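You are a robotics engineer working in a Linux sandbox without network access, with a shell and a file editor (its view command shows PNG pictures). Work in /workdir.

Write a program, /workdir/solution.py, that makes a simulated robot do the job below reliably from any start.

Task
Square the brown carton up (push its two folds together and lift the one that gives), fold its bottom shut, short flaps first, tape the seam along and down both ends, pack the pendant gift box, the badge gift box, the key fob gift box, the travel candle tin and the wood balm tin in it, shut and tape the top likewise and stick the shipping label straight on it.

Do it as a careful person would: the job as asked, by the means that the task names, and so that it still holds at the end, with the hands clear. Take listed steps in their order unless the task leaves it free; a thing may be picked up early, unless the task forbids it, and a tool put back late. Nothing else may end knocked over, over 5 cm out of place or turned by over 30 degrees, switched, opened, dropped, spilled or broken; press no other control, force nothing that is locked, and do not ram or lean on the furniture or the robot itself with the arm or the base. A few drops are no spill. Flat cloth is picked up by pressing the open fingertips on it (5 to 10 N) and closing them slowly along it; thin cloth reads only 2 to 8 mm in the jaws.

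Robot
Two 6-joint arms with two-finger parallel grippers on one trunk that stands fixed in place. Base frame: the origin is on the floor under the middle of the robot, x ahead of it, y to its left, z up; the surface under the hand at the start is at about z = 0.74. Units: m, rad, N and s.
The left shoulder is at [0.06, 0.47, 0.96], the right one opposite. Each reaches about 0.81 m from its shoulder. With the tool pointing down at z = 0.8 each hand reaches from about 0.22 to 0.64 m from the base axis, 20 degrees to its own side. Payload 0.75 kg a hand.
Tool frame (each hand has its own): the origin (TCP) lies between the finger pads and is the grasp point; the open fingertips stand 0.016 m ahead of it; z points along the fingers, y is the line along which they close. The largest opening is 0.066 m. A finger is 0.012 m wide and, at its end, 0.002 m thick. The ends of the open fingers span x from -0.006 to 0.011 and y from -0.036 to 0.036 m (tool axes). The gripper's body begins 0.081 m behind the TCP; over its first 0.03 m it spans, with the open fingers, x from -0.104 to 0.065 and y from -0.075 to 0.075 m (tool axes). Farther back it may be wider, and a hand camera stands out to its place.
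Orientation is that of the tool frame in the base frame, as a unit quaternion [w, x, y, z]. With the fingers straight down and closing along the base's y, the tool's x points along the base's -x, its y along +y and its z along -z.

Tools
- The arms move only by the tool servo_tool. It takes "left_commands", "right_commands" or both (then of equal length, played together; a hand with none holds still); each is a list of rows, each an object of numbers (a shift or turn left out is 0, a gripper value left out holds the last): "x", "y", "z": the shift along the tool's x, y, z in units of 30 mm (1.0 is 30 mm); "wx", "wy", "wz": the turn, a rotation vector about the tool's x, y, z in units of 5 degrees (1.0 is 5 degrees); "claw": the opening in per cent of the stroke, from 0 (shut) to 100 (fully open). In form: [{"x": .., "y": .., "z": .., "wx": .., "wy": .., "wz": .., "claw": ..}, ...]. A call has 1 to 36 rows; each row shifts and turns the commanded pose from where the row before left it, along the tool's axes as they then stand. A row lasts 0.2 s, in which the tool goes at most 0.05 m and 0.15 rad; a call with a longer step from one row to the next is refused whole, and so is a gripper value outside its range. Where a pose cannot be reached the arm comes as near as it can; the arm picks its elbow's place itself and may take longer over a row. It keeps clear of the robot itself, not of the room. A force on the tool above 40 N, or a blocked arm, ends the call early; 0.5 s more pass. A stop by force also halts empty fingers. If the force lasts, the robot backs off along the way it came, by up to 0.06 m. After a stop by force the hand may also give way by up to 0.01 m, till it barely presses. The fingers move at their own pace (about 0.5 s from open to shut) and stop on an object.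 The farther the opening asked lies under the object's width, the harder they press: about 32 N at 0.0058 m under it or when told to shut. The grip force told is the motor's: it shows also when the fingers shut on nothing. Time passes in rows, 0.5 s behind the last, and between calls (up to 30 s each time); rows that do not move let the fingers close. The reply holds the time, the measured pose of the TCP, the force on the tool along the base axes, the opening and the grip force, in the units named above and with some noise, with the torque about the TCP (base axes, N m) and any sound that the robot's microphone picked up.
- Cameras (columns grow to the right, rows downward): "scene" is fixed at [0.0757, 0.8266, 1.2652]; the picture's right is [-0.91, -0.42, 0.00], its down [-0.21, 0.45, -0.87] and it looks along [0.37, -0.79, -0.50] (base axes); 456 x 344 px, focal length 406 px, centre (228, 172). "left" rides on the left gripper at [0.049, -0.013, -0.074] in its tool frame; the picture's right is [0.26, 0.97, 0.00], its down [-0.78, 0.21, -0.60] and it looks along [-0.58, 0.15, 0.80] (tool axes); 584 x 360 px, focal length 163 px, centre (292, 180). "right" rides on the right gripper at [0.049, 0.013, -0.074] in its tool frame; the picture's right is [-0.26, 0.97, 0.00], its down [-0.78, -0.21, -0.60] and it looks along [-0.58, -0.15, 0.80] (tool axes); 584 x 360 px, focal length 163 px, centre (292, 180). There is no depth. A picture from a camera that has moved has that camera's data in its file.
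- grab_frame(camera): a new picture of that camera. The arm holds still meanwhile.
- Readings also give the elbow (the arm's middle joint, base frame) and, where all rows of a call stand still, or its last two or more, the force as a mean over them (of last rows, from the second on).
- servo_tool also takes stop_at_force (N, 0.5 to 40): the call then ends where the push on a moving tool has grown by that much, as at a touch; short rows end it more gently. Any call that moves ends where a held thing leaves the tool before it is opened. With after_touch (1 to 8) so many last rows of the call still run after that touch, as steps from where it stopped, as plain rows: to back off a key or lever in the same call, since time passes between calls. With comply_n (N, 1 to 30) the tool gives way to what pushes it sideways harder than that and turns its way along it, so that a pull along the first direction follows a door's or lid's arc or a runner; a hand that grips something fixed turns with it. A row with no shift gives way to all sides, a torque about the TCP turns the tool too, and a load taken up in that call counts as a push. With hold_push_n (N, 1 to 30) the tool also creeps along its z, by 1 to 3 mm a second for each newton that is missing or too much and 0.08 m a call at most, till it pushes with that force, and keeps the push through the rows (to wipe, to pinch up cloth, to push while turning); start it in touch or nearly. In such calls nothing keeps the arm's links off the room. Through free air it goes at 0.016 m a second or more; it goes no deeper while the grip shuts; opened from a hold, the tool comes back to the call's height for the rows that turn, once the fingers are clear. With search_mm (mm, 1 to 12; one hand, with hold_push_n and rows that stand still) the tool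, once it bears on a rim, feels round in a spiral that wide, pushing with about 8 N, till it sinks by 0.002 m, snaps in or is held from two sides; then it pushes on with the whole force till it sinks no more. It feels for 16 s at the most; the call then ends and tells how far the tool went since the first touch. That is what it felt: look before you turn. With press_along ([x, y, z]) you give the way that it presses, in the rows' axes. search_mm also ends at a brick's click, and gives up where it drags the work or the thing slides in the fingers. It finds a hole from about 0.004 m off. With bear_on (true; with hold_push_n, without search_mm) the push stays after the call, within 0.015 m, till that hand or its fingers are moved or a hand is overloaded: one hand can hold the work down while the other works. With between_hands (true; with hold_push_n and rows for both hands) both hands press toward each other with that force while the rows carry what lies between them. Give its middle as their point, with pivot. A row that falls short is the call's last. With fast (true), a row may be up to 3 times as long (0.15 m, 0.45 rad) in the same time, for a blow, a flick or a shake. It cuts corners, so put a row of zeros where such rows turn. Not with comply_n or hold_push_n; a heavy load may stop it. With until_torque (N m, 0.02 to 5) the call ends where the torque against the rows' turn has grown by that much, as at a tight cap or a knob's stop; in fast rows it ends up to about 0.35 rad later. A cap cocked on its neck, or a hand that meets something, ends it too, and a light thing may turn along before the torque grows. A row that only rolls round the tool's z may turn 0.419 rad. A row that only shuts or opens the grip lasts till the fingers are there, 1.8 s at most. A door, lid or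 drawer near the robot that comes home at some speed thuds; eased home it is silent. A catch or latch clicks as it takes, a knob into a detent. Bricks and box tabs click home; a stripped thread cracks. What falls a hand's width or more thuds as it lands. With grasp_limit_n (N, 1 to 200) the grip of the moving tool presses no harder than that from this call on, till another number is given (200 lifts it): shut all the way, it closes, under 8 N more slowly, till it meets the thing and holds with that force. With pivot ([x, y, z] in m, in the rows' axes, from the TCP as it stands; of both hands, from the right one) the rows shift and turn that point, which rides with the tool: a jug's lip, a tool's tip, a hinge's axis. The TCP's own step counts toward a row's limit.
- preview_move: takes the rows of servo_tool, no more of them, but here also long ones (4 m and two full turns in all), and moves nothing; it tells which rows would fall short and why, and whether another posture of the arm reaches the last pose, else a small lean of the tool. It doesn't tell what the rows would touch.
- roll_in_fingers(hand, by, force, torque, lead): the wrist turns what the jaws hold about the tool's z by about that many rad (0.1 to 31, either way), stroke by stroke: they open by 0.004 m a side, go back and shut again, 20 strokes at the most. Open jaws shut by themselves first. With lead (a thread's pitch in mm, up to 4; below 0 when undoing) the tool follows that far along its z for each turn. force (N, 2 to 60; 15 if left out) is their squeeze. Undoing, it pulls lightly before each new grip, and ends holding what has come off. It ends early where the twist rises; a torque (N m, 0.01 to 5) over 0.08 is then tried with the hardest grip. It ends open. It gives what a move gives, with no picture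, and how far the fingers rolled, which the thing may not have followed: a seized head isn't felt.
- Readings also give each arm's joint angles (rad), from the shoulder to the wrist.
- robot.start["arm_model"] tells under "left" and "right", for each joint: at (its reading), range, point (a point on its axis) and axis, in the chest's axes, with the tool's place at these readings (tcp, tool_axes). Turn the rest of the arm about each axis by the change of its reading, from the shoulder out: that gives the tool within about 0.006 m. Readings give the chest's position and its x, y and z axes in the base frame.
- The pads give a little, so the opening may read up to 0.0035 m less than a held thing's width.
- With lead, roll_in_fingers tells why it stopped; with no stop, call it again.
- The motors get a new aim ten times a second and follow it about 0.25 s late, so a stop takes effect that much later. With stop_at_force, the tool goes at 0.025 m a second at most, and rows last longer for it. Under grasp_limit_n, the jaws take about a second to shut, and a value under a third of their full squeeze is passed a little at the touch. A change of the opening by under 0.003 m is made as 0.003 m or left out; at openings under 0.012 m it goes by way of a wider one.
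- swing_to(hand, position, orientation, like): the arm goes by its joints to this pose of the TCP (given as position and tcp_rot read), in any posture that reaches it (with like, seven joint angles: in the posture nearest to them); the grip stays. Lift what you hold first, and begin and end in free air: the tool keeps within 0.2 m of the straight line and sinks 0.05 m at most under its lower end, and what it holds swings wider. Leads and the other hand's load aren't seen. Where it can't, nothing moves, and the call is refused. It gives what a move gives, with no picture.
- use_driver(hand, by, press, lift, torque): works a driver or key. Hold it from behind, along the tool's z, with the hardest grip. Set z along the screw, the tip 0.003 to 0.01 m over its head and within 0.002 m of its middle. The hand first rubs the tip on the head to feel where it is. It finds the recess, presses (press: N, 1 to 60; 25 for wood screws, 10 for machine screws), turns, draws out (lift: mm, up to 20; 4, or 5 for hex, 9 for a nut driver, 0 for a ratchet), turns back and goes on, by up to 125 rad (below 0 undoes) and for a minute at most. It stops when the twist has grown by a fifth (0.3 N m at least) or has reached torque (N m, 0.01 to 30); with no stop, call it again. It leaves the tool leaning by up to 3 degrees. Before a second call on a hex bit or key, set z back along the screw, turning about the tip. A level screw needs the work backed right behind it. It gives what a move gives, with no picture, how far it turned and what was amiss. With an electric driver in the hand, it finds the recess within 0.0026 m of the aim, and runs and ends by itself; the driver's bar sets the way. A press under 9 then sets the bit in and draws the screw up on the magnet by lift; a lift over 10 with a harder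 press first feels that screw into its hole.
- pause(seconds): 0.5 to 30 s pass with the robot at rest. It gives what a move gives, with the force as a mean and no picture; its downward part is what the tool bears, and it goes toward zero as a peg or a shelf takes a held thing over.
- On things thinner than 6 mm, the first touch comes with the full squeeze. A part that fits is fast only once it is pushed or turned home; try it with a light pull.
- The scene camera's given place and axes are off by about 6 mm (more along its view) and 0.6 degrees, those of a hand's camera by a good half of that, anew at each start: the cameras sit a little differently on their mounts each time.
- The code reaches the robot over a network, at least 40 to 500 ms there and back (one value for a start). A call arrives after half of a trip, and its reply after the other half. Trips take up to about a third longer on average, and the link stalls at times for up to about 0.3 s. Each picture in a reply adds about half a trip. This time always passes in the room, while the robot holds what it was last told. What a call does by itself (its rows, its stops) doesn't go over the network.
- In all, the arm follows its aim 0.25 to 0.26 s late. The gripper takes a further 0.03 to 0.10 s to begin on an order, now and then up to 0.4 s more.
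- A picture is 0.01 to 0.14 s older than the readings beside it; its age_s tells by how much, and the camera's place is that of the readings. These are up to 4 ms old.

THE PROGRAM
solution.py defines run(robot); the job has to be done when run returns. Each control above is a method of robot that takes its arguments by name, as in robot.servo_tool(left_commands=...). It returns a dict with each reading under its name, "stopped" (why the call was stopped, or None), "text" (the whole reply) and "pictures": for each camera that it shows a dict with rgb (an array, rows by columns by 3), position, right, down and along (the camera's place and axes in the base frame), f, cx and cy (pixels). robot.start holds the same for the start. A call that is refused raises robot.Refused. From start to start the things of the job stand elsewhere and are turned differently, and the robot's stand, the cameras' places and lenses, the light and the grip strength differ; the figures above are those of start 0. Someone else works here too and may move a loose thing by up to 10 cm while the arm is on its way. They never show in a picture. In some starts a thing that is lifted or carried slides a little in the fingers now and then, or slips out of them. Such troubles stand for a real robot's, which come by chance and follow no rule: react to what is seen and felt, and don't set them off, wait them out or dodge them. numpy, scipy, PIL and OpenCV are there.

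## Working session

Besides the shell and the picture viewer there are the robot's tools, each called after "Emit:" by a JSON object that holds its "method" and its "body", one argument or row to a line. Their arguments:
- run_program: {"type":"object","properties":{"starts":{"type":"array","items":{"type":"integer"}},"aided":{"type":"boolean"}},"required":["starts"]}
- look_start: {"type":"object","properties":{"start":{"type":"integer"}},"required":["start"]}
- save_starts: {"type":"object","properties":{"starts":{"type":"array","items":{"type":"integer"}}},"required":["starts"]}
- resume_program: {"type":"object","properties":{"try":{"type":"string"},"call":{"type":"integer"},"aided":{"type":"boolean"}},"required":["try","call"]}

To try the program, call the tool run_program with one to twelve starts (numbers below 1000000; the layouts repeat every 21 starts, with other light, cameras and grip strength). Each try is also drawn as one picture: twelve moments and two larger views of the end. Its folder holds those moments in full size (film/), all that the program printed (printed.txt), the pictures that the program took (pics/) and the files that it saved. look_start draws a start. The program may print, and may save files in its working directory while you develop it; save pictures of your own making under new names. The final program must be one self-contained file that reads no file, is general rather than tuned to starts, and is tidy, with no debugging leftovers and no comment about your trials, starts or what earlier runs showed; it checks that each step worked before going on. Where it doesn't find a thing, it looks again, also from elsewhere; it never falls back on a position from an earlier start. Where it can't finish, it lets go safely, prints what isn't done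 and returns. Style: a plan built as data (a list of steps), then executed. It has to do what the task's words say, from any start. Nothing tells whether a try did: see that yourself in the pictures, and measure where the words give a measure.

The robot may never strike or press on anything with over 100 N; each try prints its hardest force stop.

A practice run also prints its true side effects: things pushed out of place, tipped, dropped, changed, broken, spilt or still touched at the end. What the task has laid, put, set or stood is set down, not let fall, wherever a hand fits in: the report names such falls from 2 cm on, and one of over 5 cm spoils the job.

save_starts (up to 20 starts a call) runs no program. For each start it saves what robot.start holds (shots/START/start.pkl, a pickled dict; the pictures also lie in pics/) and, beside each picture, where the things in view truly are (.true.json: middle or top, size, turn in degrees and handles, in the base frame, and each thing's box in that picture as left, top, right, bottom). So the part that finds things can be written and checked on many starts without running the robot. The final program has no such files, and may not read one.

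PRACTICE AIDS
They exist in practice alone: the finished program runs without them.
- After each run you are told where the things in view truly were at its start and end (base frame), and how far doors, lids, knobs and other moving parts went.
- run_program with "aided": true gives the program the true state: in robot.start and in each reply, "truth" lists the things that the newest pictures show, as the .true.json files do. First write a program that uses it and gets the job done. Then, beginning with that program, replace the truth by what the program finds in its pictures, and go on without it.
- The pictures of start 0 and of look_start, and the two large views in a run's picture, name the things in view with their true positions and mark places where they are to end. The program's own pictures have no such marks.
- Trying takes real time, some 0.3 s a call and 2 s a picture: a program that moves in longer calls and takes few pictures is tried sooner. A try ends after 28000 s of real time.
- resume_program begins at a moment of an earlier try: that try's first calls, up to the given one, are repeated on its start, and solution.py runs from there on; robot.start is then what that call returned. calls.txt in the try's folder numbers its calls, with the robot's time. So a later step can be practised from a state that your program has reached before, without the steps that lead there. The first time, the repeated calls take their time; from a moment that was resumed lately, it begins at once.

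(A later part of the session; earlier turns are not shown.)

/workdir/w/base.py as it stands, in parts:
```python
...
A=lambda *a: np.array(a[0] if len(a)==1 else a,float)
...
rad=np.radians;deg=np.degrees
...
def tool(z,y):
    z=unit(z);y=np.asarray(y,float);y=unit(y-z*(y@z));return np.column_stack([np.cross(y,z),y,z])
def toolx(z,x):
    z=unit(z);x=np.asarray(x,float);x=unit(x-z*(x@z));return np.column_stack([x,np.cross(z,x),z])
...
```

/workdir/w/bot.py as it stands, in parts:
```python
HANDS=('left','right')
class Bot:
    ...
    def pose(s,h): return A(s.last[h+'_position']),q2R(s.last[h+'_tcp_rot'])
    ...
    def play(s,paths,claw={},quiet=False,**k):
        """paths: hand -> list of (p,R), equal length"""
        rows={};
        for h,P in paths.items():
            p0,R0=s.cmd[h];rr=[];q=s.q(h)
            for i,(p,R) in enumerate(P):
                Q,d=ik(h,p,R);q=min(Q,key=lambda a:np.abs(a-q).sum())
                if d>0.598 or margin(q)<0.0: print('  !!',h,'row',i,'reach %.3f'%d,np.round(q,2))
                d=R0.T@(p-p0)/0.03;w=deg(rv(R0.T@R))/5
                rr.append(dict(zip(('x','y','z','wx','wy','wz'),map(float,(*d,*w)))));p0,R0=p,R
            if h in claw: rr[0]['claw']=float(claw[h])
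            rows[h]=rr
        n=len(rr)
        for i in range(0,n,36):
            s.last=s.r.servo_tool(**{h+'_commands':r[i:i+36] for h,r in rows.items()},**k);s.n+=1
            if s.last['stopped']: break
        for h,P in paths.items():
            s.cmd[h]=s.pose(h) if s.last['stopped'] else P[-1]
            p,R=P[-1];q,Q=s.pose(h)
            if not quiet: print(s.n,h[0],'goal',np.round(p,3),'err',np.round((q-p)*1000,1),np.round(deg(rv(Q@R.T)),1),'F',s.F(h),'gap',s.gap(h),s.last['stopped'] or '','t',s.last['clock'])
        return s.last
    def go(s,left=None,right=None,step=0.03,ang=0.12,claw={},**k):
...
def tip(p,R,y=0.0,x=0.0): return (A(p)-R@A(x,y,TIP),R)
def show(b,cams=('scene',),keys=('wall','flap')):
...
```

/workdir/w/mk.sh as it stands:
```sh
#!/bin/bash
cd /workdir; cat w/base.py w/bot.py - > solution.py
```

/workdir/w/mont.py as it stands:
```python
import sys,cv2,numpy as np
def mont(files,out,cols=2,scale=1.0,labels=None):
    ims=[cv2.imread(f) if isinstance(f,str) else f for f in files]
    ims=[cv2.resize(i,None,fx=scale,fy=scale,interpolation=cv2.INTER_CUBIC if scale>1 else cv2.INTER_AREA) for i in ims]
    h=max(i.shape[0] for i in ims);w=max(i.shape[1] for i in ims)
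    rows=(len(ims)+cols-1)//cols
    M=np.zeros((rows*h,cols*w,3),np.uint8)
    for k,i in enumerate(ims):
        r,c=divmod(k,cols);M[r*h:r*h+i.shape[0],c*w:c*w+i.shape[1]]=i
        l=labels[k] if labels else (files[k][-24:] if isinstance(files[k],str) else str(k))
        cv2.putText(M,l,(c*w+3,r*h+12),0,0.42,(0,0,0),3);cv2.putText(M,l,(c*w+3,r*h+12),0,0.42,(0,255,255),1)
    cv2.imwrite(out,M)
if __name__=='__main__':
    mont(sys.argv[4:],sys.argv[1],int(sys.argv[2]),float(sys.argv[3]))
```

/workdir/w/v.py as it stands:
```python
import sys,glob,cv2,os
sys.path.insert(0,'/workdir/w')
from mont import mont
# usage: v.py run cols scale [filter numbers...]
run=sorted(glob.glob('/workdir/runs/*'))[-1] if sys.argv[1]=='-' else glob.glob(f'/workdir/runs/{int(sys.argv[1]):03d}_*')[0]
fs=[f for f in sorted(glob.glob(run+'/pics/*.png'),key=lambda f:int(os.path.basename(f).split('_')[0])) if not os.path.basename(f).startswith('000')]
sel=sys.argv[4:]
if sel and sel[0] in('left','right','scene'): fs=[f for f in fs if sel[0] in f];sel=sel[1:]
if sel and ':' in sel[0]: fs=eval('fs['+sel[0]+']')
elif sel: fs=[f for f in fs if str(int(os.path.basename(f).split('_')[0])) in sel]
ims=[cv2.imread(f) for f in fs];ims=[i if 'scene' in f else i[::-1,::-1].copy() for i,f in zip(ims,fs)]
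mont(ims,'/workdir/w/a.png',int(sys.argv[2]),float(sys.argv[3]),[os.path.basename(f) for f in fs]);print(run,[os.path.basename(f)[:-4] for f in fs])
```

Emit:
{"method": "run_program", "body": {
  "starts": [16],
  "aided": true
}}

```text
start 16: the program ran to its end; ended at 13 s after 11 calls; force stops 0; side effects: order carton right is still touched; order carton left is still touched; picture: runs/008_start16/film.png
truly, at the start (base frame, m): pendant gift box middle [0.31, 0.295, 0.753], turned -86.0 degrees; brown carton inside top [0.38, 0.105, 0.818], turned -90.0 degrees; badge gift box middle [0.315, 0.39, 0.756], turned -96.0 degrees; key fob gift box middle [0.395, 0.3, 0.751], turned -93.0 degrees; travel candle tin middle [0.405, 0.4, 0.759], turned -90.0 degrees; wood balm tin middle [0.435, -0.39, 0.752], turned -90.0 degrees; shipping label middle [0.54, 0.34, 0.815], turned -90.0 degrees; brown carton back bottom flap middle [0.336, -0.045, 0.751], turned to 0.0 degrees (shut 90.0, open 0.0); brown carton right bottom flap middle [0.34, -0.08, 0.744], turned to -0.0 degrees (shut 90.0, open 0.0); brown carton back wall middle [0.425, -0.045, 0.751], turned to 178.0 degrees (shut 90.0, open 0.0); brown carton front bottom flap middle [0.336, 0.105, 0.742], turned to 0.0 degrees (shut 90.0, open 0.0); brown carton left bottom flap middle [0.34, 0.14, 0.748], turned to 0.0 degrees (shut 90.0, open 0.0); brown carton right wall middle [0.425, -0.08, 0.744], turned to 2.0 degrees (shut 90.0, open 0.0); brown carton left wall middle [0.425, 0.14, 0.748], turned to 2.0 degrees (shut 90.0, open 0.0); label feeder middle [0.566, 0.34, 0.777], turned -90.0 degrees; brown carton back top flap middle [0.514, -0.045, 0.751], turned to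 0.0 degrees (shut 90.0, open 0.0)
truly, at the end (base frame, m): pendant gift box middle [0.31, 0.295, 0.753], turned -86.0 degrees; brown carton inside top [0.383, 0.121, 0.834], turned -88.0 degrees; badge gift box middle [0.315, 0.39, 0.756], turned -96.0 degrees; key fob gift box middle [0.395, 0.3, 0.751], turned -93.0 degrees; travel candle tin middle [0.405, 0.4, 0.759], turned -90.0 degrees; wood balm tin middle [0.435, -0.39, 0.752], turned -90.0 degrees; shipping label middle [0.54, 0.34, 0.815], turned -90.0 degrees; brown carton right wall middle [0.434, -0.071, 0.787], turned to 2.0 degrees (shut 90.0, open 0.0); brown carton left wall middle [0.427, 0.147, 0.759], turned to 2.0 degrees (shut 90.0, open 0.0); brown carton back wall middle [0.433, -0.035, 0.789], turned to 178.0 degrees (shut 90.0, open 0.0); brown carton right bottom flap middle [0.349, -0.074, 0.787], turned to -0.0 degrees (shut 90.0, open 0.0); brown carton left top flap middle [0.512, 0.15, 0.759], turned to 0.0 degrees (shut 90.0, open 0.0); brown carton left bottom flap middle [0.342, 0.145, 0.759], turned to 0.0 degrees (shut 90.0, open 0.0); brown carton back bottom flap middle [0.344, -0.038, 0.789], turned to 0.0 degrees (shut 90.0, open 0.0); brown carton back top flap middle [0.522, -0.032, 0.789], turned to 0.0 degrees (shut 90.0, open 0.0); brown carton front bottom flap middle [0.34, 0.109, 0.758], turned to 0.0 degrees (shut 90.0, open 0.0)
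truly, parts that move: brown carton back bottom flap turns from 90 (shut) to 0 (open) degrees: 0 at the start, 0 to 0 on the way, 0 at the end; brown carton right bottom flap turns from 90 (shut) to 0 (open) degrees: -0 at the start, -0 to -0 on the way, -0 at the end; brown carton back wall turns from 90 (shut) to 0 (open) degrees: 178 at the start, 178 to 178 on the way, 178 at the end; brown carton front bottom flap turns from 90 (shut) to 0 (open) degrees: 0 at the start, 0 to 0 on the way, 0 at the end; brown carton left bottom flap turns from 90 (shut) to 0 (open) degrees: 0 at the start, 0 to 0 on the way, 0 at the end; brown carton right wall turns from 90 (shut) to 0 (open) degrees: 2 at the start, 2 to 2 on the way, 2 at the end; brown carton left wall turns from 90 (shut) to 0 (open) degrees: 2 at the start, 2 to 2 on the way, 2 at the end; brown carton back top flap turns from 90 (shut) to 0 (open) degrees: 0 at the start, 0 to 0 on the way, 0 at the end
1 l goal [0.425 0.244 0.875] err [-2.4  1.6 -0.2] [ 0.6  0.6 -0.4] F [-4.8  3.5  0.8] gap 0.0661  t 3.4
1 r goal [ 0.425 -0.155  0.89 ] err [1.3 1.6 7.9] [ 0.7 -0.3 -0.1] F [1.7 0.9 3.7] gap 0.0661  t 3.4
2 l goal [0.425 0.244 0.775] err [ 3.8 -1.6  4.2] [-0.1 -0.3 -0.2] F [ 1.7 -0.7  3. ] gap 0.0661  t 4.8
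2 r goal [ 0.425 -0.155  0.79 ] err [1.5 3.3 5.8] [ 1.  -0.2 -0.2] F [2.3 0.2 2.8] gap 0.0661  t 4.8
   >> 4 C [0.425, 0.105, 0.742] yaw -90.0 tilt 0; riwa 2; lewa 2; bawa 178; ribo -0; leto 0; lebo 0; babo 0
5 l goal [0.425 0.244 0.752] err [ 3.3 -1.4  5.7] [-0.1 -0.3 -0.2] F [ 1.3 -1.6  2.1] gap 0.0661  t 6.2
5 r goal [ 0.425 -0.155  0.767] err [0.8 3.5 5.8] [ 1.  -0.1 -0.1] F [-0.2 -1.3  5.4] gap 0.0661  t 6.2
6 l goal [0.425 0.219 0.754] err [ 4.8 11.1  1.5] [0.4 0.1 0.4] F [-5.5  7.8  4. ] gap 0.0661  t 8.0
6 r goal [ 0.425 -0.127  0.771] err [-0.3 -2.1  1.8] [ 0.4  0.2 -0.4] F [-6.9 -6.   2.8] gap 0.0661  t 8.0
   >> 7 C [0.426, 0.108, 0.742] yaw -90.0 tilt 0; riwa 2; bawa 178; lewa 2; ribo -0; leto 0; babo 0; bato 0; lebo 0
8 l goal [0.425 0.219 0.756] err [ 4.6 11.2  0.3] [ 0.7  0.2 -0.1] F [-3.2  7.7  5. ] gap 0.0661  t 12.3
8 r goal [ 0.425 -0.099  0.842] err [ 10.  -24.  -17.2] [-1.3  1.1 -1.5] F [  0.8 -10.1  -3.6] gap 0.0661  t 12.3
   >> 11 C [0.428, 0.112, 0.758] yaw -88.0 tilt 8; riwa 2; lewa 2; bawa 178; ribo -0; leto 0; lebo 0; babo 0; bato 0; frbo 0
```

```bash
cd /workdir; python3 w/v.py - 3 1.0
```

```text
/workdir/runs/008_start16 ['003_left', '004_right', '008_scene', '010_scene', '011_right', '012_left']
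```

View /workdir/w/a.png

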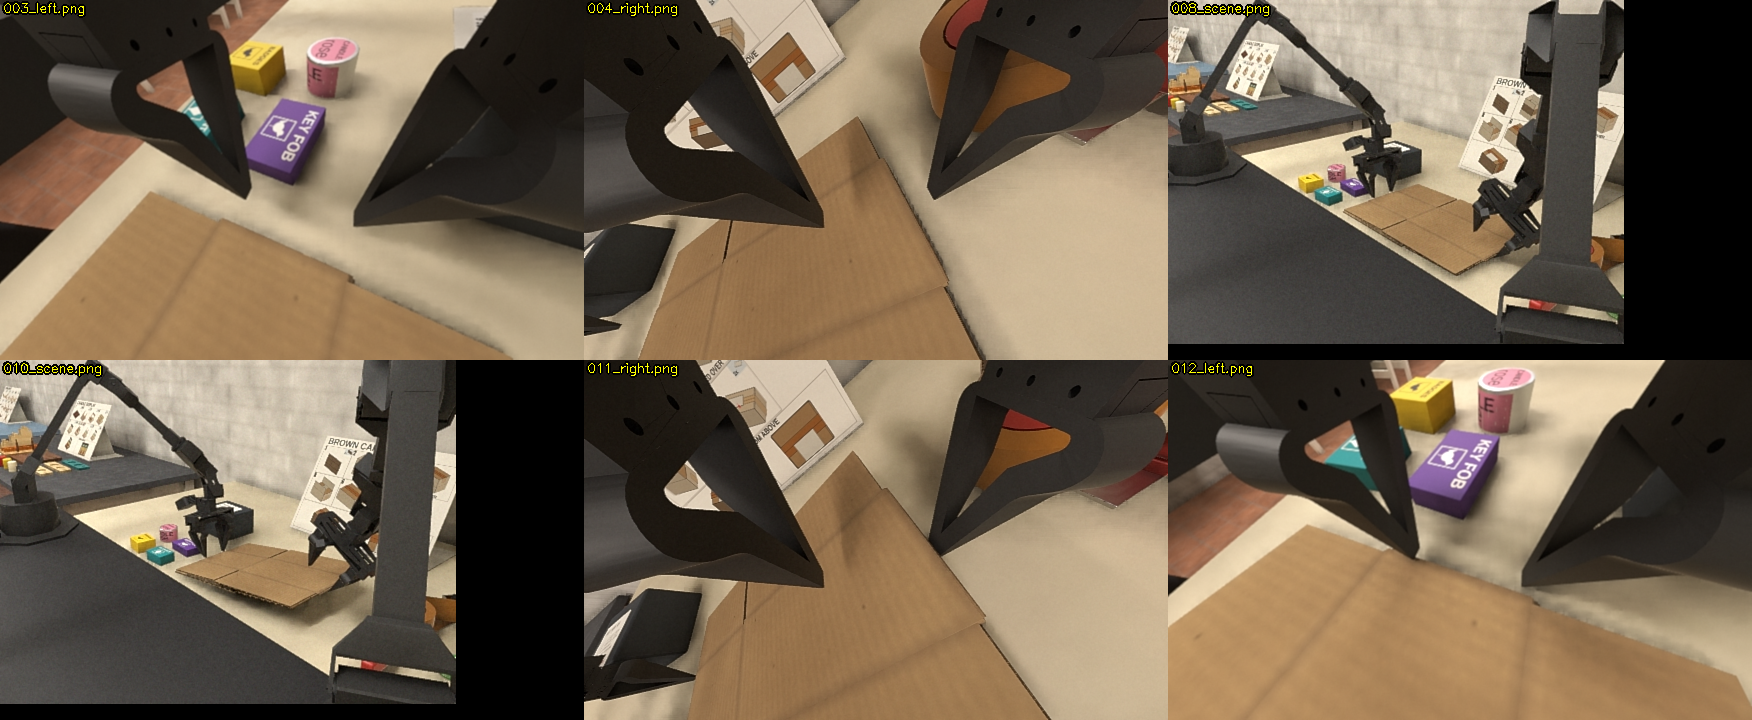

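```bash
cd /workdir; w/mk.sh <<'E'
def run(robot):
    b=Bot(robot)
    x=0.425;yl=0.217;yr=-0.157
    RL=lambda t: toolx([0,-np.sin(rad(t)),-np.cos(rad(t))],-Y)
    RR=lambda t: tool([0,np.sin(rad(t)),-np.cos(rad(t))],Y)
    L=lambda y,z,t: tip([x,y,z],RL(t),x=0.006)
    R=lambda y,z,t: tip([x,y,z],RR(t),y=-0.033)
    b.go(left=L(yl+.02,.86,5),right=R(yr-.02,.86,28),quiet=True)
    b.go(left=L(yl+.02,.76,5),right=R(yr-.02,.76,28),quiet=True)
    b.go(left=L(yl+.02,.735,5),right=R(yr-.02,.735,28),step=.008,quiet=True)
    b.go(left=L(yl-.005,.735,5),right=R(yr+.008,.737,28),step=.005)
    for i in range(1,7):
        b.go(left=L(yl-.005-.008*i,.735,5),right=R(yr+.008+.01*i,.745+.008*i,28),step=.004)
        show(b,('scene',))
        if b.T['brown carton right wall']['now']>10: break
    show(b,('right','left'))
E
```

```text
(no output)
```

Emit:
{"method": "run_program", "body": {
  "starts": [16],
  "aided": true
}}

```text
start 16: the program crashed; ended at 10 s after 6 calls; force stops 0; side effects: order carton right is still touched; order carton left is still touched; picture: runs/009_start16/film.png
truly, at the start (base frame, m): pendant gift box middle [0.31, 0.295, 0.753], turned -86.0 degrees; brown carton inside top [0.38, 0.105, 0.818], turned -90.0 degrees; badge gift box middle [0.315, 0.39, 0.756], turned -96.0 degrees; key fob gift box middle [0.395, 0.3, 0.751], turned -93.0 degrees; travel candle tin middle [0.405, 0.4, 0.759], turned -90.0 degrees; wood balm tin middle [0.435, -0.39, 0.752], turned -90.0 degrees; shipping label middle [0.54, 0.34, 0.815], turned -90.0 degrees; brown carton back bottom flap middle [0.336, -0.045, 0.751], turned to 0.0 degrees (shut 90.0, open 0.0); brown carton right bottom flap middle [0.34, -0.08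, 0.744], turned to -0.0 degrees (shut 90.0, open 0.0); brown carton back wall middle [0.425, -0.045, 0.751], turned to 178.0 degrees (shut 90.0, open 0.0); brown carton front bottom flap middle [0.336, 0.105, 0.742], turned to 0.0 degrees (shut 90.0, open 0.0); brown carton left bottom flap middle [0.34, 0.14, 0.748], turned to 0.0 degrees (shut 90.0, open 0.0); brown carton right wall middle [0.425, -0.08, 0.744], turned to 2.0 degrees (shut 90.0, open 0.0); brown carton left wall middle [0.425, 0.14, 0.748], turned to 2.0 degrees (shut 90.0, open 0.0); label feeder middle [0.566, 0.34, 0.777], turned -90.0 degrees; brown carton back top flap middle [0.514, -0.045, 0.751], turned to 0.0 degrees (shut 90.0, open 0.0)
truly, at the end (base frame, m): pendant gift box middle [0.31, 0.295, 0.753], turned -86.0 degrees; brown carton inside top [0.382, 0.111, 0.819], turned -91.0 degrees; badge gift box middle [0.315, 0.39, 0.756], turned -96.0 degrees; key fob gift box middle [0.395, 0.3, 0.751], turned -93.0 degrees; travel candle tin middle [0.405, 0.4, 0.759], turned -90.0 degrees; wood balm tin middle [0.435, -0.39, 0.752], turned -90.0 degrees; shipping label middle [0.54, 0.34, 0.815], turned -90.0 degrees; brown carton back wall middle [0.424, -0.04, 0.752], turned to 178.0 degrees (shut 90.0, open 0.0); brown carton left wall middle [0.427, 0.145, 0.748], turned to 2.0 degrees (shut 90.0, open 0.0); brown carton right bottom flap middle [0.338, -0.074, 0.745], turned to -0.0 degrees (shut 90.0, open 0.0); brown carton left top flap middle [0.512, 0.143, 0.748], turned to 0.0 degrees (shut 90.0, open 0.0); brown carton back top flap middle [0.513, -0.042, 0.752], turned to 0.0 degrees (shut 90.0, open 0.0); brown carton back bottom flap middle [0.335, -0.039, 0.752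], turned to 0.0 degrees (shut 90.0, open 0.0); brown carton left bottom flap middle [0.343, 0.146, 0.748], turned to 0.0 degrees (shut 90.0, open 0.0); red tape gun middle [0.449, -0.283, 0.769], turned 5.0 degrees; brown carton front bottom flap middle [0.338, 0.111, 0.742], turned to 0.0 degrees (shut 90.0, open 0.0)
truly, parts that move: brown carton back bottom flap turns from 90 (shut) to 0 (open) degrees: 0 at the start, 0 to 0 on the way, 0 at the end; brown carton right bottom flap turns from 90 (shut) to 0 (open) degrees: -0 at the start, -0 to -0 on the way, -0 at the end; brown carton back wall turns from 90 (shut) to 0 (open) degrees: 178 at the start, 178 to 178 on the way, 178 at the end; brown carton front bottom flap turns from 90 (shut) to 0 (open) degrees: 0 at the start, 0 to 0 on the way, 0 at the end; brown carton left bottom flap turns from 90 (shut) to 0 (open) degrees: 0 at the start, 0 to 0 on the way, 0 at the end; brown carton right wall turns from 90 (shut) to 0 (open) degrees: 2 at the start, 2 to 2 on the way, 2 at the end; brown carton left wall turns from 90 (shut) to 0 (open) degrees: 2 at the start, 2 to 2 on the way, 2 at the end; brown carton back top flap turns from 90 (shut) to 0 (open) degrees: 0 at the start, 0 to 0 on the way, 0 at the end
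4 l goal [0.425 0.219 0.75 ] err [ 6.7 21.5  5.2] [0.9 0.8 4.3] F [-17.7  17.9  23.5] gap 0.0638  t 7.9
4 r goal [ 0.425 -0.127  0.767] err [  8.  -10.1   5.6] [ 0.4  0.3 -1.8] F [ -7.7 -11.1   9.2] gap 0.0661  t 7.9
5 l goal [0.425 0.211 0.75 ] err [11.2 20.1  6. ] [ 0.5 -0.2  1.1] F [-6.3 12.5 14.9] gap 0.0661  t 9.5
5 r goal [ 0.425 -0.117  0.783] err [  1.3 -10.2  -8.2] [-0.5  0.9 -0.8] F [-3.1 -8.2 -1.9] gap 0.0661  t 9.5
   >> 6 bawa 178; lewa 2; ribo -0; leto 0; bato 0; babo 0; lebo 0; frto 0
Traceback (most recent call last):
  File "solution.py", line 128, in run
    if b.T['brown carton right wall']['now']>10: break
       ~~~^^^^^^^^^^^^^^^^^^^^^^^^^^^
KeyError: 'brown carton right wall'
```

```bash
cd /workdir; python3 w/v.py - 3 1.0 -3:
```

```text
/workdir/runs/009_start16 ['007_scene']
```

View /workdir/w/a.png

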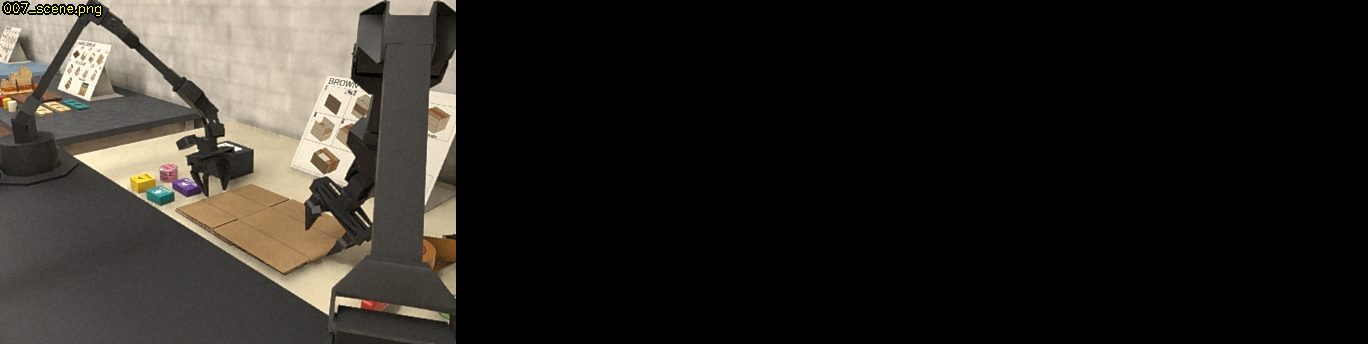

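```bash
cd /workdir; python3 - <<'E'
s=open('w/bot.py').read()
s=s.replace("""        for h,P in paths.items():
            s.cmd[h]=s.pose(h)""","""        for h,P in paths.items():
            with open('log.pkl','ab') as f: pickle.dump((s.n,h,P[-1],{k:v for k,v in s.last.items() if k.startswith(h) or k=='stopped'}),f)
            s.cmd[h]=s.pose(h)""")
s+='''
def wall(b):
    T=b.T
    for n in('left','right'):
        if f'brown carton {n} wall' in T: return T[f'brown carton {n} wall']['now']
    return 180-T.get('brown carton back wall',{'now':180})['now']
'''
open('w/bot.py','w').write(s)
E
w/mk.sh <<'E'
def run(robot):
    b=Bot(robot)
    x=0.425;yl=0.217;yr=-0.157
    RL=lambda t: toolx([0,-np.sin(rad(t)),-np.cos(rad(t))],-Y)
    RR=lambda t: tool([0,np.sin(rad(t)),-np.cos(rad(t))],Y)
    L=lambda y,z,t: tip([x,y,z],RL(t),x=0.006)
    R=lambda y,z,t: tip([x,y,z],RR(t),y=-0.033)
    b.go(left=L(yl+.02,.86,5),right=R(yr-.02,.86,28),quiet=True)
    b.go(left=L(yl+.02,.76,5),right=R(yr-.02,.76,28),quiet=True)
    b.go(left=L(yl+.02,.739,5),right=R(yr-.02,.738,28),step=.008,quiet=True)
    b.go(left=L(yl-.005,.741,5),right=R(yr+.008,.741,28),step=.005)
    for i in range(1,7):
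        b.go(left=L(yl-.005-.008*i,.742,5),right=R(yr+.008+.01*i,.745+.008*i,28),step=.004)
        show(b,('scene',))
        if wall(b)>10: break
    show(b,('right','left'))
E
```

```text
(no output)
```

Emit:
{"method": "run_program", "body": {
  "starts": [16],
  "aided": true
}}

```text
start 16: the program ran to its end; ended at 17 s after 18 calls; force stops 0; side effects: order carton is still touched; order carton right is still touched; order carton left is still touched; picture: runs/010_start16/film.png
truly, at the start (base frame, m): pendant gift box middle [0.31, 0.295, 0.753], turned -86.0 degrees; brown carton inside top [0.38, 0.105, 0.818], turned -90.0 degrees; badge gift box middle [0.315, 0.39, 0.756], turned -96.0 degrees; key fob gift box middle [0.395, 0.3, 0.751], turned -93.0 degrees; travel candle tin middle [0.405, 0.4, 0.759], turned -90.0 degrees; wood balm tin middle [0.435, -0.39, 0.752], turned -90.0 degrees; shipping label middle [0.54, 0.34, 0.815], turned -90.0 degrees; brown carton back bottom flap middle [0.336, -0.045, 0.751], turned to 0.0 degrees (shut 90.0, open 0.0); brown carton right bottom flap middle [0.34, -0.08, 0.744], turned to -0.0 degrees (shut 90.0, open 0.0); brown carton back wall middle [0.425, -0.045, 0.751], turned to 178.0 degrees (shut 90.0, open 0.0); brown carton front bottom flap middle [0.336, 0.105, 0.742], turned to 0.0 degrees (shut 90.0, open 0.0); brown carton left bottom flap middle [0.34, 0.14, 0.748], turned to 0.0 degrees (shut 90.0, open 0.0); brown carton right wall middle [0.425, -0.08, 0.744], turned to 2.0 degrees (shut 90.0, open 0.0); brown carton left wall middle [0.425, 0.14, 0.748], turned to 2.0 degrees (shut 90.0, open 0.0); label feeder middle [0.566, 0.34, 0.777], turned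 -90.0 degrees; brown carton back top flap middle [0.514, -0.045, 0.751], turned to 0.0 degrees (shut 90.0, open 0.0)
truly, at the end (base frame, m): pendant gift box middle [0.31, 0.295, 0.753], turned -86.0 degrees; brown carton inside top [0.404, 0.12, 0.829], turned -88.0 degrees; badge gift box middle [0.315, 0.39, 0.756], turned -96.0 degrees; key fob gift box middle [0.395, 0.3, 0.751], turned -93.0 degrees; travel candle tin middle [0.405, 0.4, 0.759], turned -90.0 degrees; wood balm tin middle [0.435, -0.39, 0.752], turned -90.0 degrees; shipping label middle [0.54, 0.34, 0.815], turned -90.0 degrees; brown carton left wall middle [0.448, 0.15, 0.755], turned to 2.0 degrees (shut 90.0, open 0.0); brown carton back wall middle [0.453, -0.034, 0.776], turned to 178.0 degrees (shut 90.0, open 0.0); brown carton right bottom flap middle [0.369, -0.072, 0.773], turned to -0.0 degrees (shut 90.0, open 0.0); brown carton left top flap middle [0.533, 0.152, 0.755], turned to 0.0 degrees (shut 90.0, open 0.0); brown carton left bottom flap middle [0.363, 0.147, 0.755], turned to 0.0 degrees (shut 90.0, open 0.0); brown carton back bottom flap middle [0.364, -0.037, 0.776], turned to 0.0 degrees (shut 90.0, open 0.0); brown carton back top flap middle [0.542, -0.032, 0.776], turned to 0.0 degrees (shut 90.0, open 0.0); brown carton front bottom flap middle [0.36, 0.112, 0.752], turned to 0.0 degrees (shut 90.0, open 0.0); red tape gun middle [0.449, -0.283, 0.769], turned 5.0 degrees
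truly, parts that move: brown carton back bottom flap turns from 90 (shut) to 0 (open) degrees: 0 at the start, 0 to 0 on the way, 0 at the end; brown carton right bottom flap turns from 90 (shut) to 0 (open) degrees: -0 at the start, -0 to -0 on the way, -0 at the end; brown carton back wall turns from 90 (shut) to 0 (open) degrees: 178 at the start, 178 to 178 on the way, 178 at the end; brown carton front bottom flap turns from 90 (shut) to 0 (open) degrees: 0 at the start, 0 to 0 on the way, 0 at the end; brown carton left bottom flap turns from 90 (shut) to 0 (open) degrees: 0 at the start, 0 to 0 on the way, 0 at the end; brown carton right wall turns from 90 (shut) to 0 (open) degrees: 2 at the start, 2 to 2 on the way, 2 at the end; brown carton left wall turns from 90 (shut) to 0 (open) degrees: 2 at the start, 2 to 2 on the way, 2 at the end; brown carton back top flap turns from 90 (shut) to 0 (open) degrees: 0 at the start, 0 to 0 on the way, 0 at the end
4 l goal [0.425 0.219 0.756] err [1.1 4.5 0.9] [ 0.3 -0.2 -0.2] F [-5.8  4.2  3.1] gap 0.0661  t 7.8
4 r goal [ 0.425 -0.127  0.771] err [ 0.9 -2.8  2.5] [ 0.4  0.3 -0.6] F [-4.9 -4.4  3.3] gap 0.0661  t 7.8
5 l goal [0.425 0.211 0.757] err [ 3.5 10.3  0.3] [0.6 0.1 1.2] F [-5.9  8.6  3.2] gap 0.0661  t 9.1
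5 r goal [ 0.425 -0.117  0.783] err [  2.9 -10.4  -5.7] [-0.3  0.8 -1.2] F [-4.5 -7.8 -1. ] gap 0.0661  t 9.1
   >> 6 lewa 2; bawa 178; ribo -0; leto 0; lebo 0; babo 0; bato 0; frto 0; frbo 0
7 l goal [0.425 0.203 0.757] err [ 7.  18.1  0.1] [1.  0.2 2.3] F [-6.5 11.9  5.7] gap 0.0661  t 10.7
7 r goal [ 0.425 -0.107  0.791] err [  6.6 -19.5  -9.7] [-0.9  1.1 -1.4] F [ -4.6 -11.2  -0.6] gap 0.0661  t 10.7
   >> 8 lewa 2; bawa 178; ribo -0; leto 0; lebo 0; babo 0; bato 0; frto 0; frbo 0
9 l goal [0.425 0.195 0.757] err [11.8 25.9  0.2] [1.3 0.3 3.8] F [-6.1 15.2  6.2] gap 0.0661  t 12.2
9 r goal [ 0.425 -0.097  0.799] err [ 10.7 -28.4 -13. ] [-1.4  1.3 -2. ] F [ -4.5 -14.2  -1.5] gap 0.0661  t 12.2
   >> 10 lewa 2; bawa 178; ribo -0; leto 0; lebo 0; babo 0; bato 0; frto 0; frbo 0
11 l goal [0.425 0.187 0.757] err [17.4 34.3  0.4] [1.6 0.4 5. ] F [-9.1 18.6  9.3] gap 0.0661  t 13.7
11 r goal [ 0.425 -0.087  0.807] err [ 15.7 -36.3 -15.2] [-1.8  1.2 -2.5] F [ -5.6 -16.8  -1.7] gap 0.0661  t 13.7
   >> 12 lewa 2; bawa 178; ribo -0; leto 0; lebo 0; babo 0; bato 0; frto 0; frbo 0
13 l goal [0.425 0.179 0.757] err [20.3 42.6  0.4] [2.  0.5 6.9] F [-11.   23.2  11.5] gap 0.0661  t 15.2
13 r goal [ 0.425 -0.077  0.815] err [ 22.5 -45.1 -15.9] [-2.3  1.  -2.7] F [ -8.  -25.    1.1] gap 0.0661  t 15.2
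   >> 14 lewa 2; bawa 178; ribo -0; leto 0; lebo 0; babo 0; bato 0; frto 0; frbo 0
15 l goal [0.425 0.171 0.757] err [24.7 51.   0.5] [2.3 0.9 7.9] F [-14.4  29.1  17.8] gap 0.0658  t 16.7
15 r goal [ 0.425 -0.067  0.823] err [ 29.1 -53.5 -16.4] [-2.9  0.9 -3.2] F [ -8.4 -28.5   1.2] gap 0.0661  t 16.7
   >> 16 lewa 2; bawa 178; ribo -0; leto 0; lebo 0; babo 0; bato 0; frto 0; frbo 0
   >> 18 lewa 2; bawa 178; ribo -0; leto 0; lebo 0; babo 0; bato 0; frbo 0
```

```bash
cd /workdir; python3 w/v.py - 3 1.0 -3:
```

```text
/workdir/runs/010_start16 ['017_scene', '018_right', '019_left']
```

View /workdir/w/a.png

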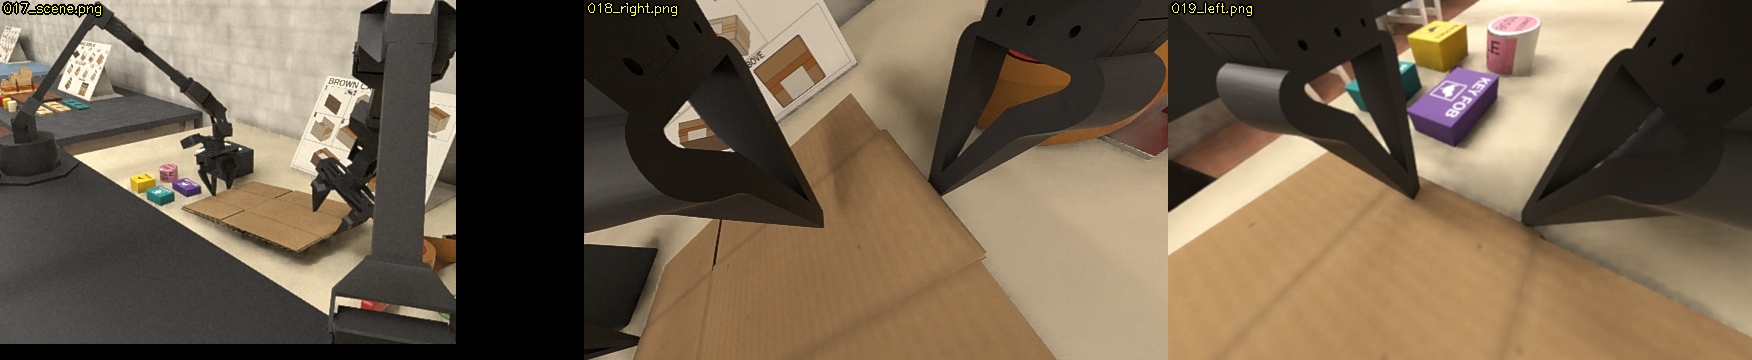

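```bash
cd /workdir; cat >> w/bot.py <<'E'
def fix(b,n=2,tol=.0012,**G):
    """bring the read position onto the goal"""
    for i in range(n):
        E={h:g[0]-b.pose(h)[0] for h,g in G.items()}
        if max(np.abs(e).max() for e in E.values())<tol: break
        b.go(**{h:(b.cmd[h][0]+E[h],b.cmd[h][1]) for h in G},quiet=True)
    print('  fix',{h:np.round((b.pose(h)[0]-g[0])*1000,1) for h,g in G.items()})
def by(b,quiet=False,step=.005,**D):
    k={a:D.pop(a) for a in list(D) if a not in HANDS}
    return b.go(**{h:(b.cmd[h][0]+A(d),b.cmd[h][1]) for h,d in D.items()},step=step,quiet=quiet,**k)
E
w/mk.sh <<'E'
def run(robot):
    b=Bot(robot)
    x=0.425;yl=0.217;yr=-0.157
    RL=lambda t: tool([0,-np.sin(rad(t)),-np.cos(rad(t))],Y)
    RR=lambda t: tool([0,np.sin(rad(t)),-np.cos(rad(t))],Y)
    L=lambda y,z,t=28: tip([x,y,z],RL(t),y=0.033)
    R=lambda y,z,t=28: tip([x,y,z],RR(t),y=-0.033)
    b.go(left=L(yl+.012,.86),right=R(yr-.012,.86),quiet=True)
    b.go(left=L(yl+.012,.76),right=R(yr-.012,.76),quiet=True)
    fix(b,left=L(yl+.012,.7435),right=R(yr-.012,.7485),n=3)
    by(b,left=[0,-.02,0],right=[0,.02,0])
    show(b,('scene','left','right'))
    for i in range(1,5):
        by(b,left=[0,-.008,0],right=[0,.01,.008])
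        show(b,('scene',))
        if wall(b)>10: break
    show(b,('right','left'))
E
```

```text
(no output)
```

Emit:
{"method": "run_program", "body": {
  "starts": [16],
  "aided": true
}}

```text
start 16: the program ran to its end; ended at 13 s after 18 calls; force stops 0; side effects: order carton right is still touched; order carton left is still touched; picture: runs/011_start16/film.png
truly, at the start (base frame, m): pendant gift box middle [0.31, 0.295, 0.753], turned -86.0 degrees; brown carton inside top [0.38, 0.105, 0.818], turned -90.0 degrees; badge gift box middle [0.315, 0.39, 0.756], turned -96.0 degrees; key fob gift box middle [0.395, 0.3, 0.751], turned -93.0 degrees; travel candle tin middle [0.405, 0.4, 0.759], turned -90.0 degrees; wood balm tin middle [0.435, -0.39, 0.752], turned -90.0 degrees; shipping label middle [0.54, 0.34, 0.815], turned -90.0 degrees; brown carton back bottom flap middle [0.336, -0.045, 0.751], turned to 0.0 degrees (shut 90.0, open 0.0); brown carton right bottom flap middle [0.34, -0.08, 0.744], turned to -0.0 degrees (shut 90.0, open 0.0); brown carton back wall middle [0.425, -0.045, 0.751], turned to 178.0 degrees (shut 90.0, open 0.0); brown carton front bottom flap middle [0.336, 0.105, 0.742], turned to 0.0 degrees (shut 90.0, open 0.0); brown carton left bottom flap middle [0.34, 0.14, 0.748], turned to 0.0 degrees (shut 90.0, open 0.0); brown carton right wall middle [0.425, -0.08, 0.744], turned to 2.0 degrees (shut 90.0, open 0.0); brown carton left wall middle [0.425, 0.14, 0.748], turned to 2.0 degrees (shut 90.0, open 0.0); label feeder middle [0.566, 0.34, 0.777], turned -90.0 degrees; brown carton back top flap middle [0.514, -0.045, 0.751], turned to 0.0 degrees (shut 90.0, open 0.0)
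truly, at the end (base frame, m): brown carton middle [0.437, 0.117, 0.748], turned -89.0 degrees; pendant gift box middle [0.31, 0.295, 0.753], turned -86.0 degrees; brown carton inside top [0.393, 0.121, 0.825], turned -89.0 degrees; badge gift box middle [0.315, 0.39, 0.756], turned -96.0 degrees; key fob gift box middle [0.395, 0.3, 0.751], turned -93.0 degrees; travel candle tin middle [0.405, 0.4, 0.759], turned -90.0 degrees; wood balm tin middle [0.435, -0.39, 0.752], turned -90.0 degrees; shipping label middle [0.54, 0.34, 0.815], turned -90.0 degrees; brown carton left wall middle [0.437, 0.152, 0.752], turned to 2.0 degrees (shut 90.0, open 0.0); brown carton left top flap middle [0.522, 0.153, 0.752], turned to 0.0 degrees (shut 90.0, open 0.0); brown carton back wall middle [0.439, -0.032, 0.766], turned to 178.0 degrees (shut 90.0, open 0.0); brown carton right bottom flap middle [0.355, -0.069, 0.761], turned to -0.0 degrees (shut 90.0, open 0.0); brown carton left bottom flap middle [0.352, 0.151, 0.752], turned to 0.0 degrees (shut 90.0, open 0.0); brown carton front bottom flap middle [0.349, 0.116, 0.748], turned to 0.0 degrees (shut 90.0, open 0.0); brown carton back bottom flap middle [0.35, -0.033, 0.766], turned to 0.0 degrees (shut 90.0, open 0.0); brown carton back top flap middle [0.528, -0.031, 0.766], turned to 0.0 degrees (shut 90.0, open 0.0)
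truly, parts that move: brown carton back bottom flap turns from 90 (shut) to 0 (open) degrees: 0 at the start, 0 to 0 on the way, 0 at the end; brown carton right bottom flap turns from 90 (shut) to 0 (open) degrees: -0 at the start, -0 to -0 on the way, -0 at the end; brown carton back wall turns from 90 (shut) to 0 (open) degrees: 178 at the start, 178 to 178 on the way, 178 at the end; brown carton front bottom flap turns from 90 (shut) to 0 (open) degrees: 0 at the start, 0 to 0 on the way, 0 at the end; brown carton left bottom flap turns from 90 (shut) to 0 (open) degrees: 0 at the start, 0 to 0 on the way, 0 at the end; brown carton right wall turns from 90 (shut) to 0 (open) degrees: 2 at the start, 2 to 2 on the way, 2 at the end; brown carton left wall turns from 90 (shut) to 0 (open) degrees: 2 at the start, 2 to 2 on the way, 2 at the end; brown carton back top flap turns from 90 (shut) to 0 (open) degrees: 0 at the start, 0 to 0 on the way, 0 at the end
  fix {'left': array([-0.5, -0.4, -0.5]), 'right': array([ 0.1,  0.3, -0.8])}
5 l goal [0.421 0.189 0.768] err [-1.9  2.3  1.6] [0.2 0.3 0.1] F [-6.1  3.3  2.6] gap 0.0661  t 6.7
5 r goal [ 0.425 -0.133  0.771] err [-1.5 -0.1  2.6] [ 0.4  0.1 -0.2] F [-5.4 -5.4  1.4] gap 0.0661  t 6.7
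   >> 8 C [0.426, 0.105, 0.742] yaw -90.0 tilt 0; lewa 2; bawa 178; leto 0; ribo -0; lebo 0; babo 0; frto 0; bato 0; frbo 0
9 l goal [0.421 0.181 0.768] err [2.7 9.  1.6] [0.3 0.4 1. ] F [-6.6  8.5  6.7] gap 0.0661  t 8.3
9 r goal [ 0.425 -0.123  0.779] err [ 2.8 -9.7 -2.5] [-0.2  0.2 -0.7] F [-6.6 -8.7  0. ] gap 0.0661  t 8.3
   >> 10 C [0.429, 0.105, 0.743] yaw -90.0 tilt 1; lewa 2; bawa 178; leto 0; ribo -0; lebo 0; babo 0; frto 0; bato 0
11 l goal [0.421 0.173 0.768] err [ 8.  15.8  1.7] [0.5 0.4 1.9] F [-8.5 12.2  9.4] gap 0.0661  t 9.6
11 r goal [ 0.425 -0.113  0.787] err [  6.8 -19.1  -6.4] [-0.8  0.5 -1.2] F [ -5.7 -12.2  -0.8] gap 0.0661  t 9.6
   >> 12 C [0.433, 0.105, 0.744] yaw -90.0 tilt 1; lewa 2; bawa 178; leto 0; ribo -0; lebo 0; frto 0; babo 0; bato 0
13 l goal [0.421 0.165 0.768] err [10.1 12.   3.6] [ 0.2 -0.3  1.6] F [-4.7  8.4  8.5] gap 0.0661  t 10.9
13 r goal [ 0.425 -0.103  0.795] err [ 10.1 -22.5  -7.8] [-0.9  0.7 -1.7] F [ -5.  -11.4  -0.4] gap 0.0661  t 10.9
   >> 14 C [0.435, 0.112, 0.746] yaw -90.0 tilt 2; lewa 2; leto 0; bawa 178; ribo -0; lebo 0; frto 0; frbo 0; babo 0
15 l goal [0.421 0.157 0.768] err [13.2 14.9  4.6] [ 0.1 -0.3  2.2] F [-5.3  9.9 11.2] gap 0.0661  t 12.2
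15 r goal [ 0.425 -0.093  0.803] err [ 14.  -27.2  -9.3] [-1.2  0.6 -2. ] F [ -5.1 -13.7  -0.3] gap 0.0661  t 12.2
   >> 16 C [0.437, 0.117, 0.748] yaw -89.0 tilt 3; lewa 2; leto 0; bawa 178; ribo -0; lebo 0; frto 0; frbo 0; babo 0
   >> 18 C [0.437, 0.117, 0.748] yaw -89.0 tilt 3; lewa 2; leto 0; bawa 178; ribo -0; lebo 0; frto 0; frbo 0; babo 0; bato 0
```

```bash
cd /workdir; python3 w/v.py - 3 1.0 -3:
```

```text
/workdir/runs/011_start16 ['017_scene', '018_right', '019_left']
```

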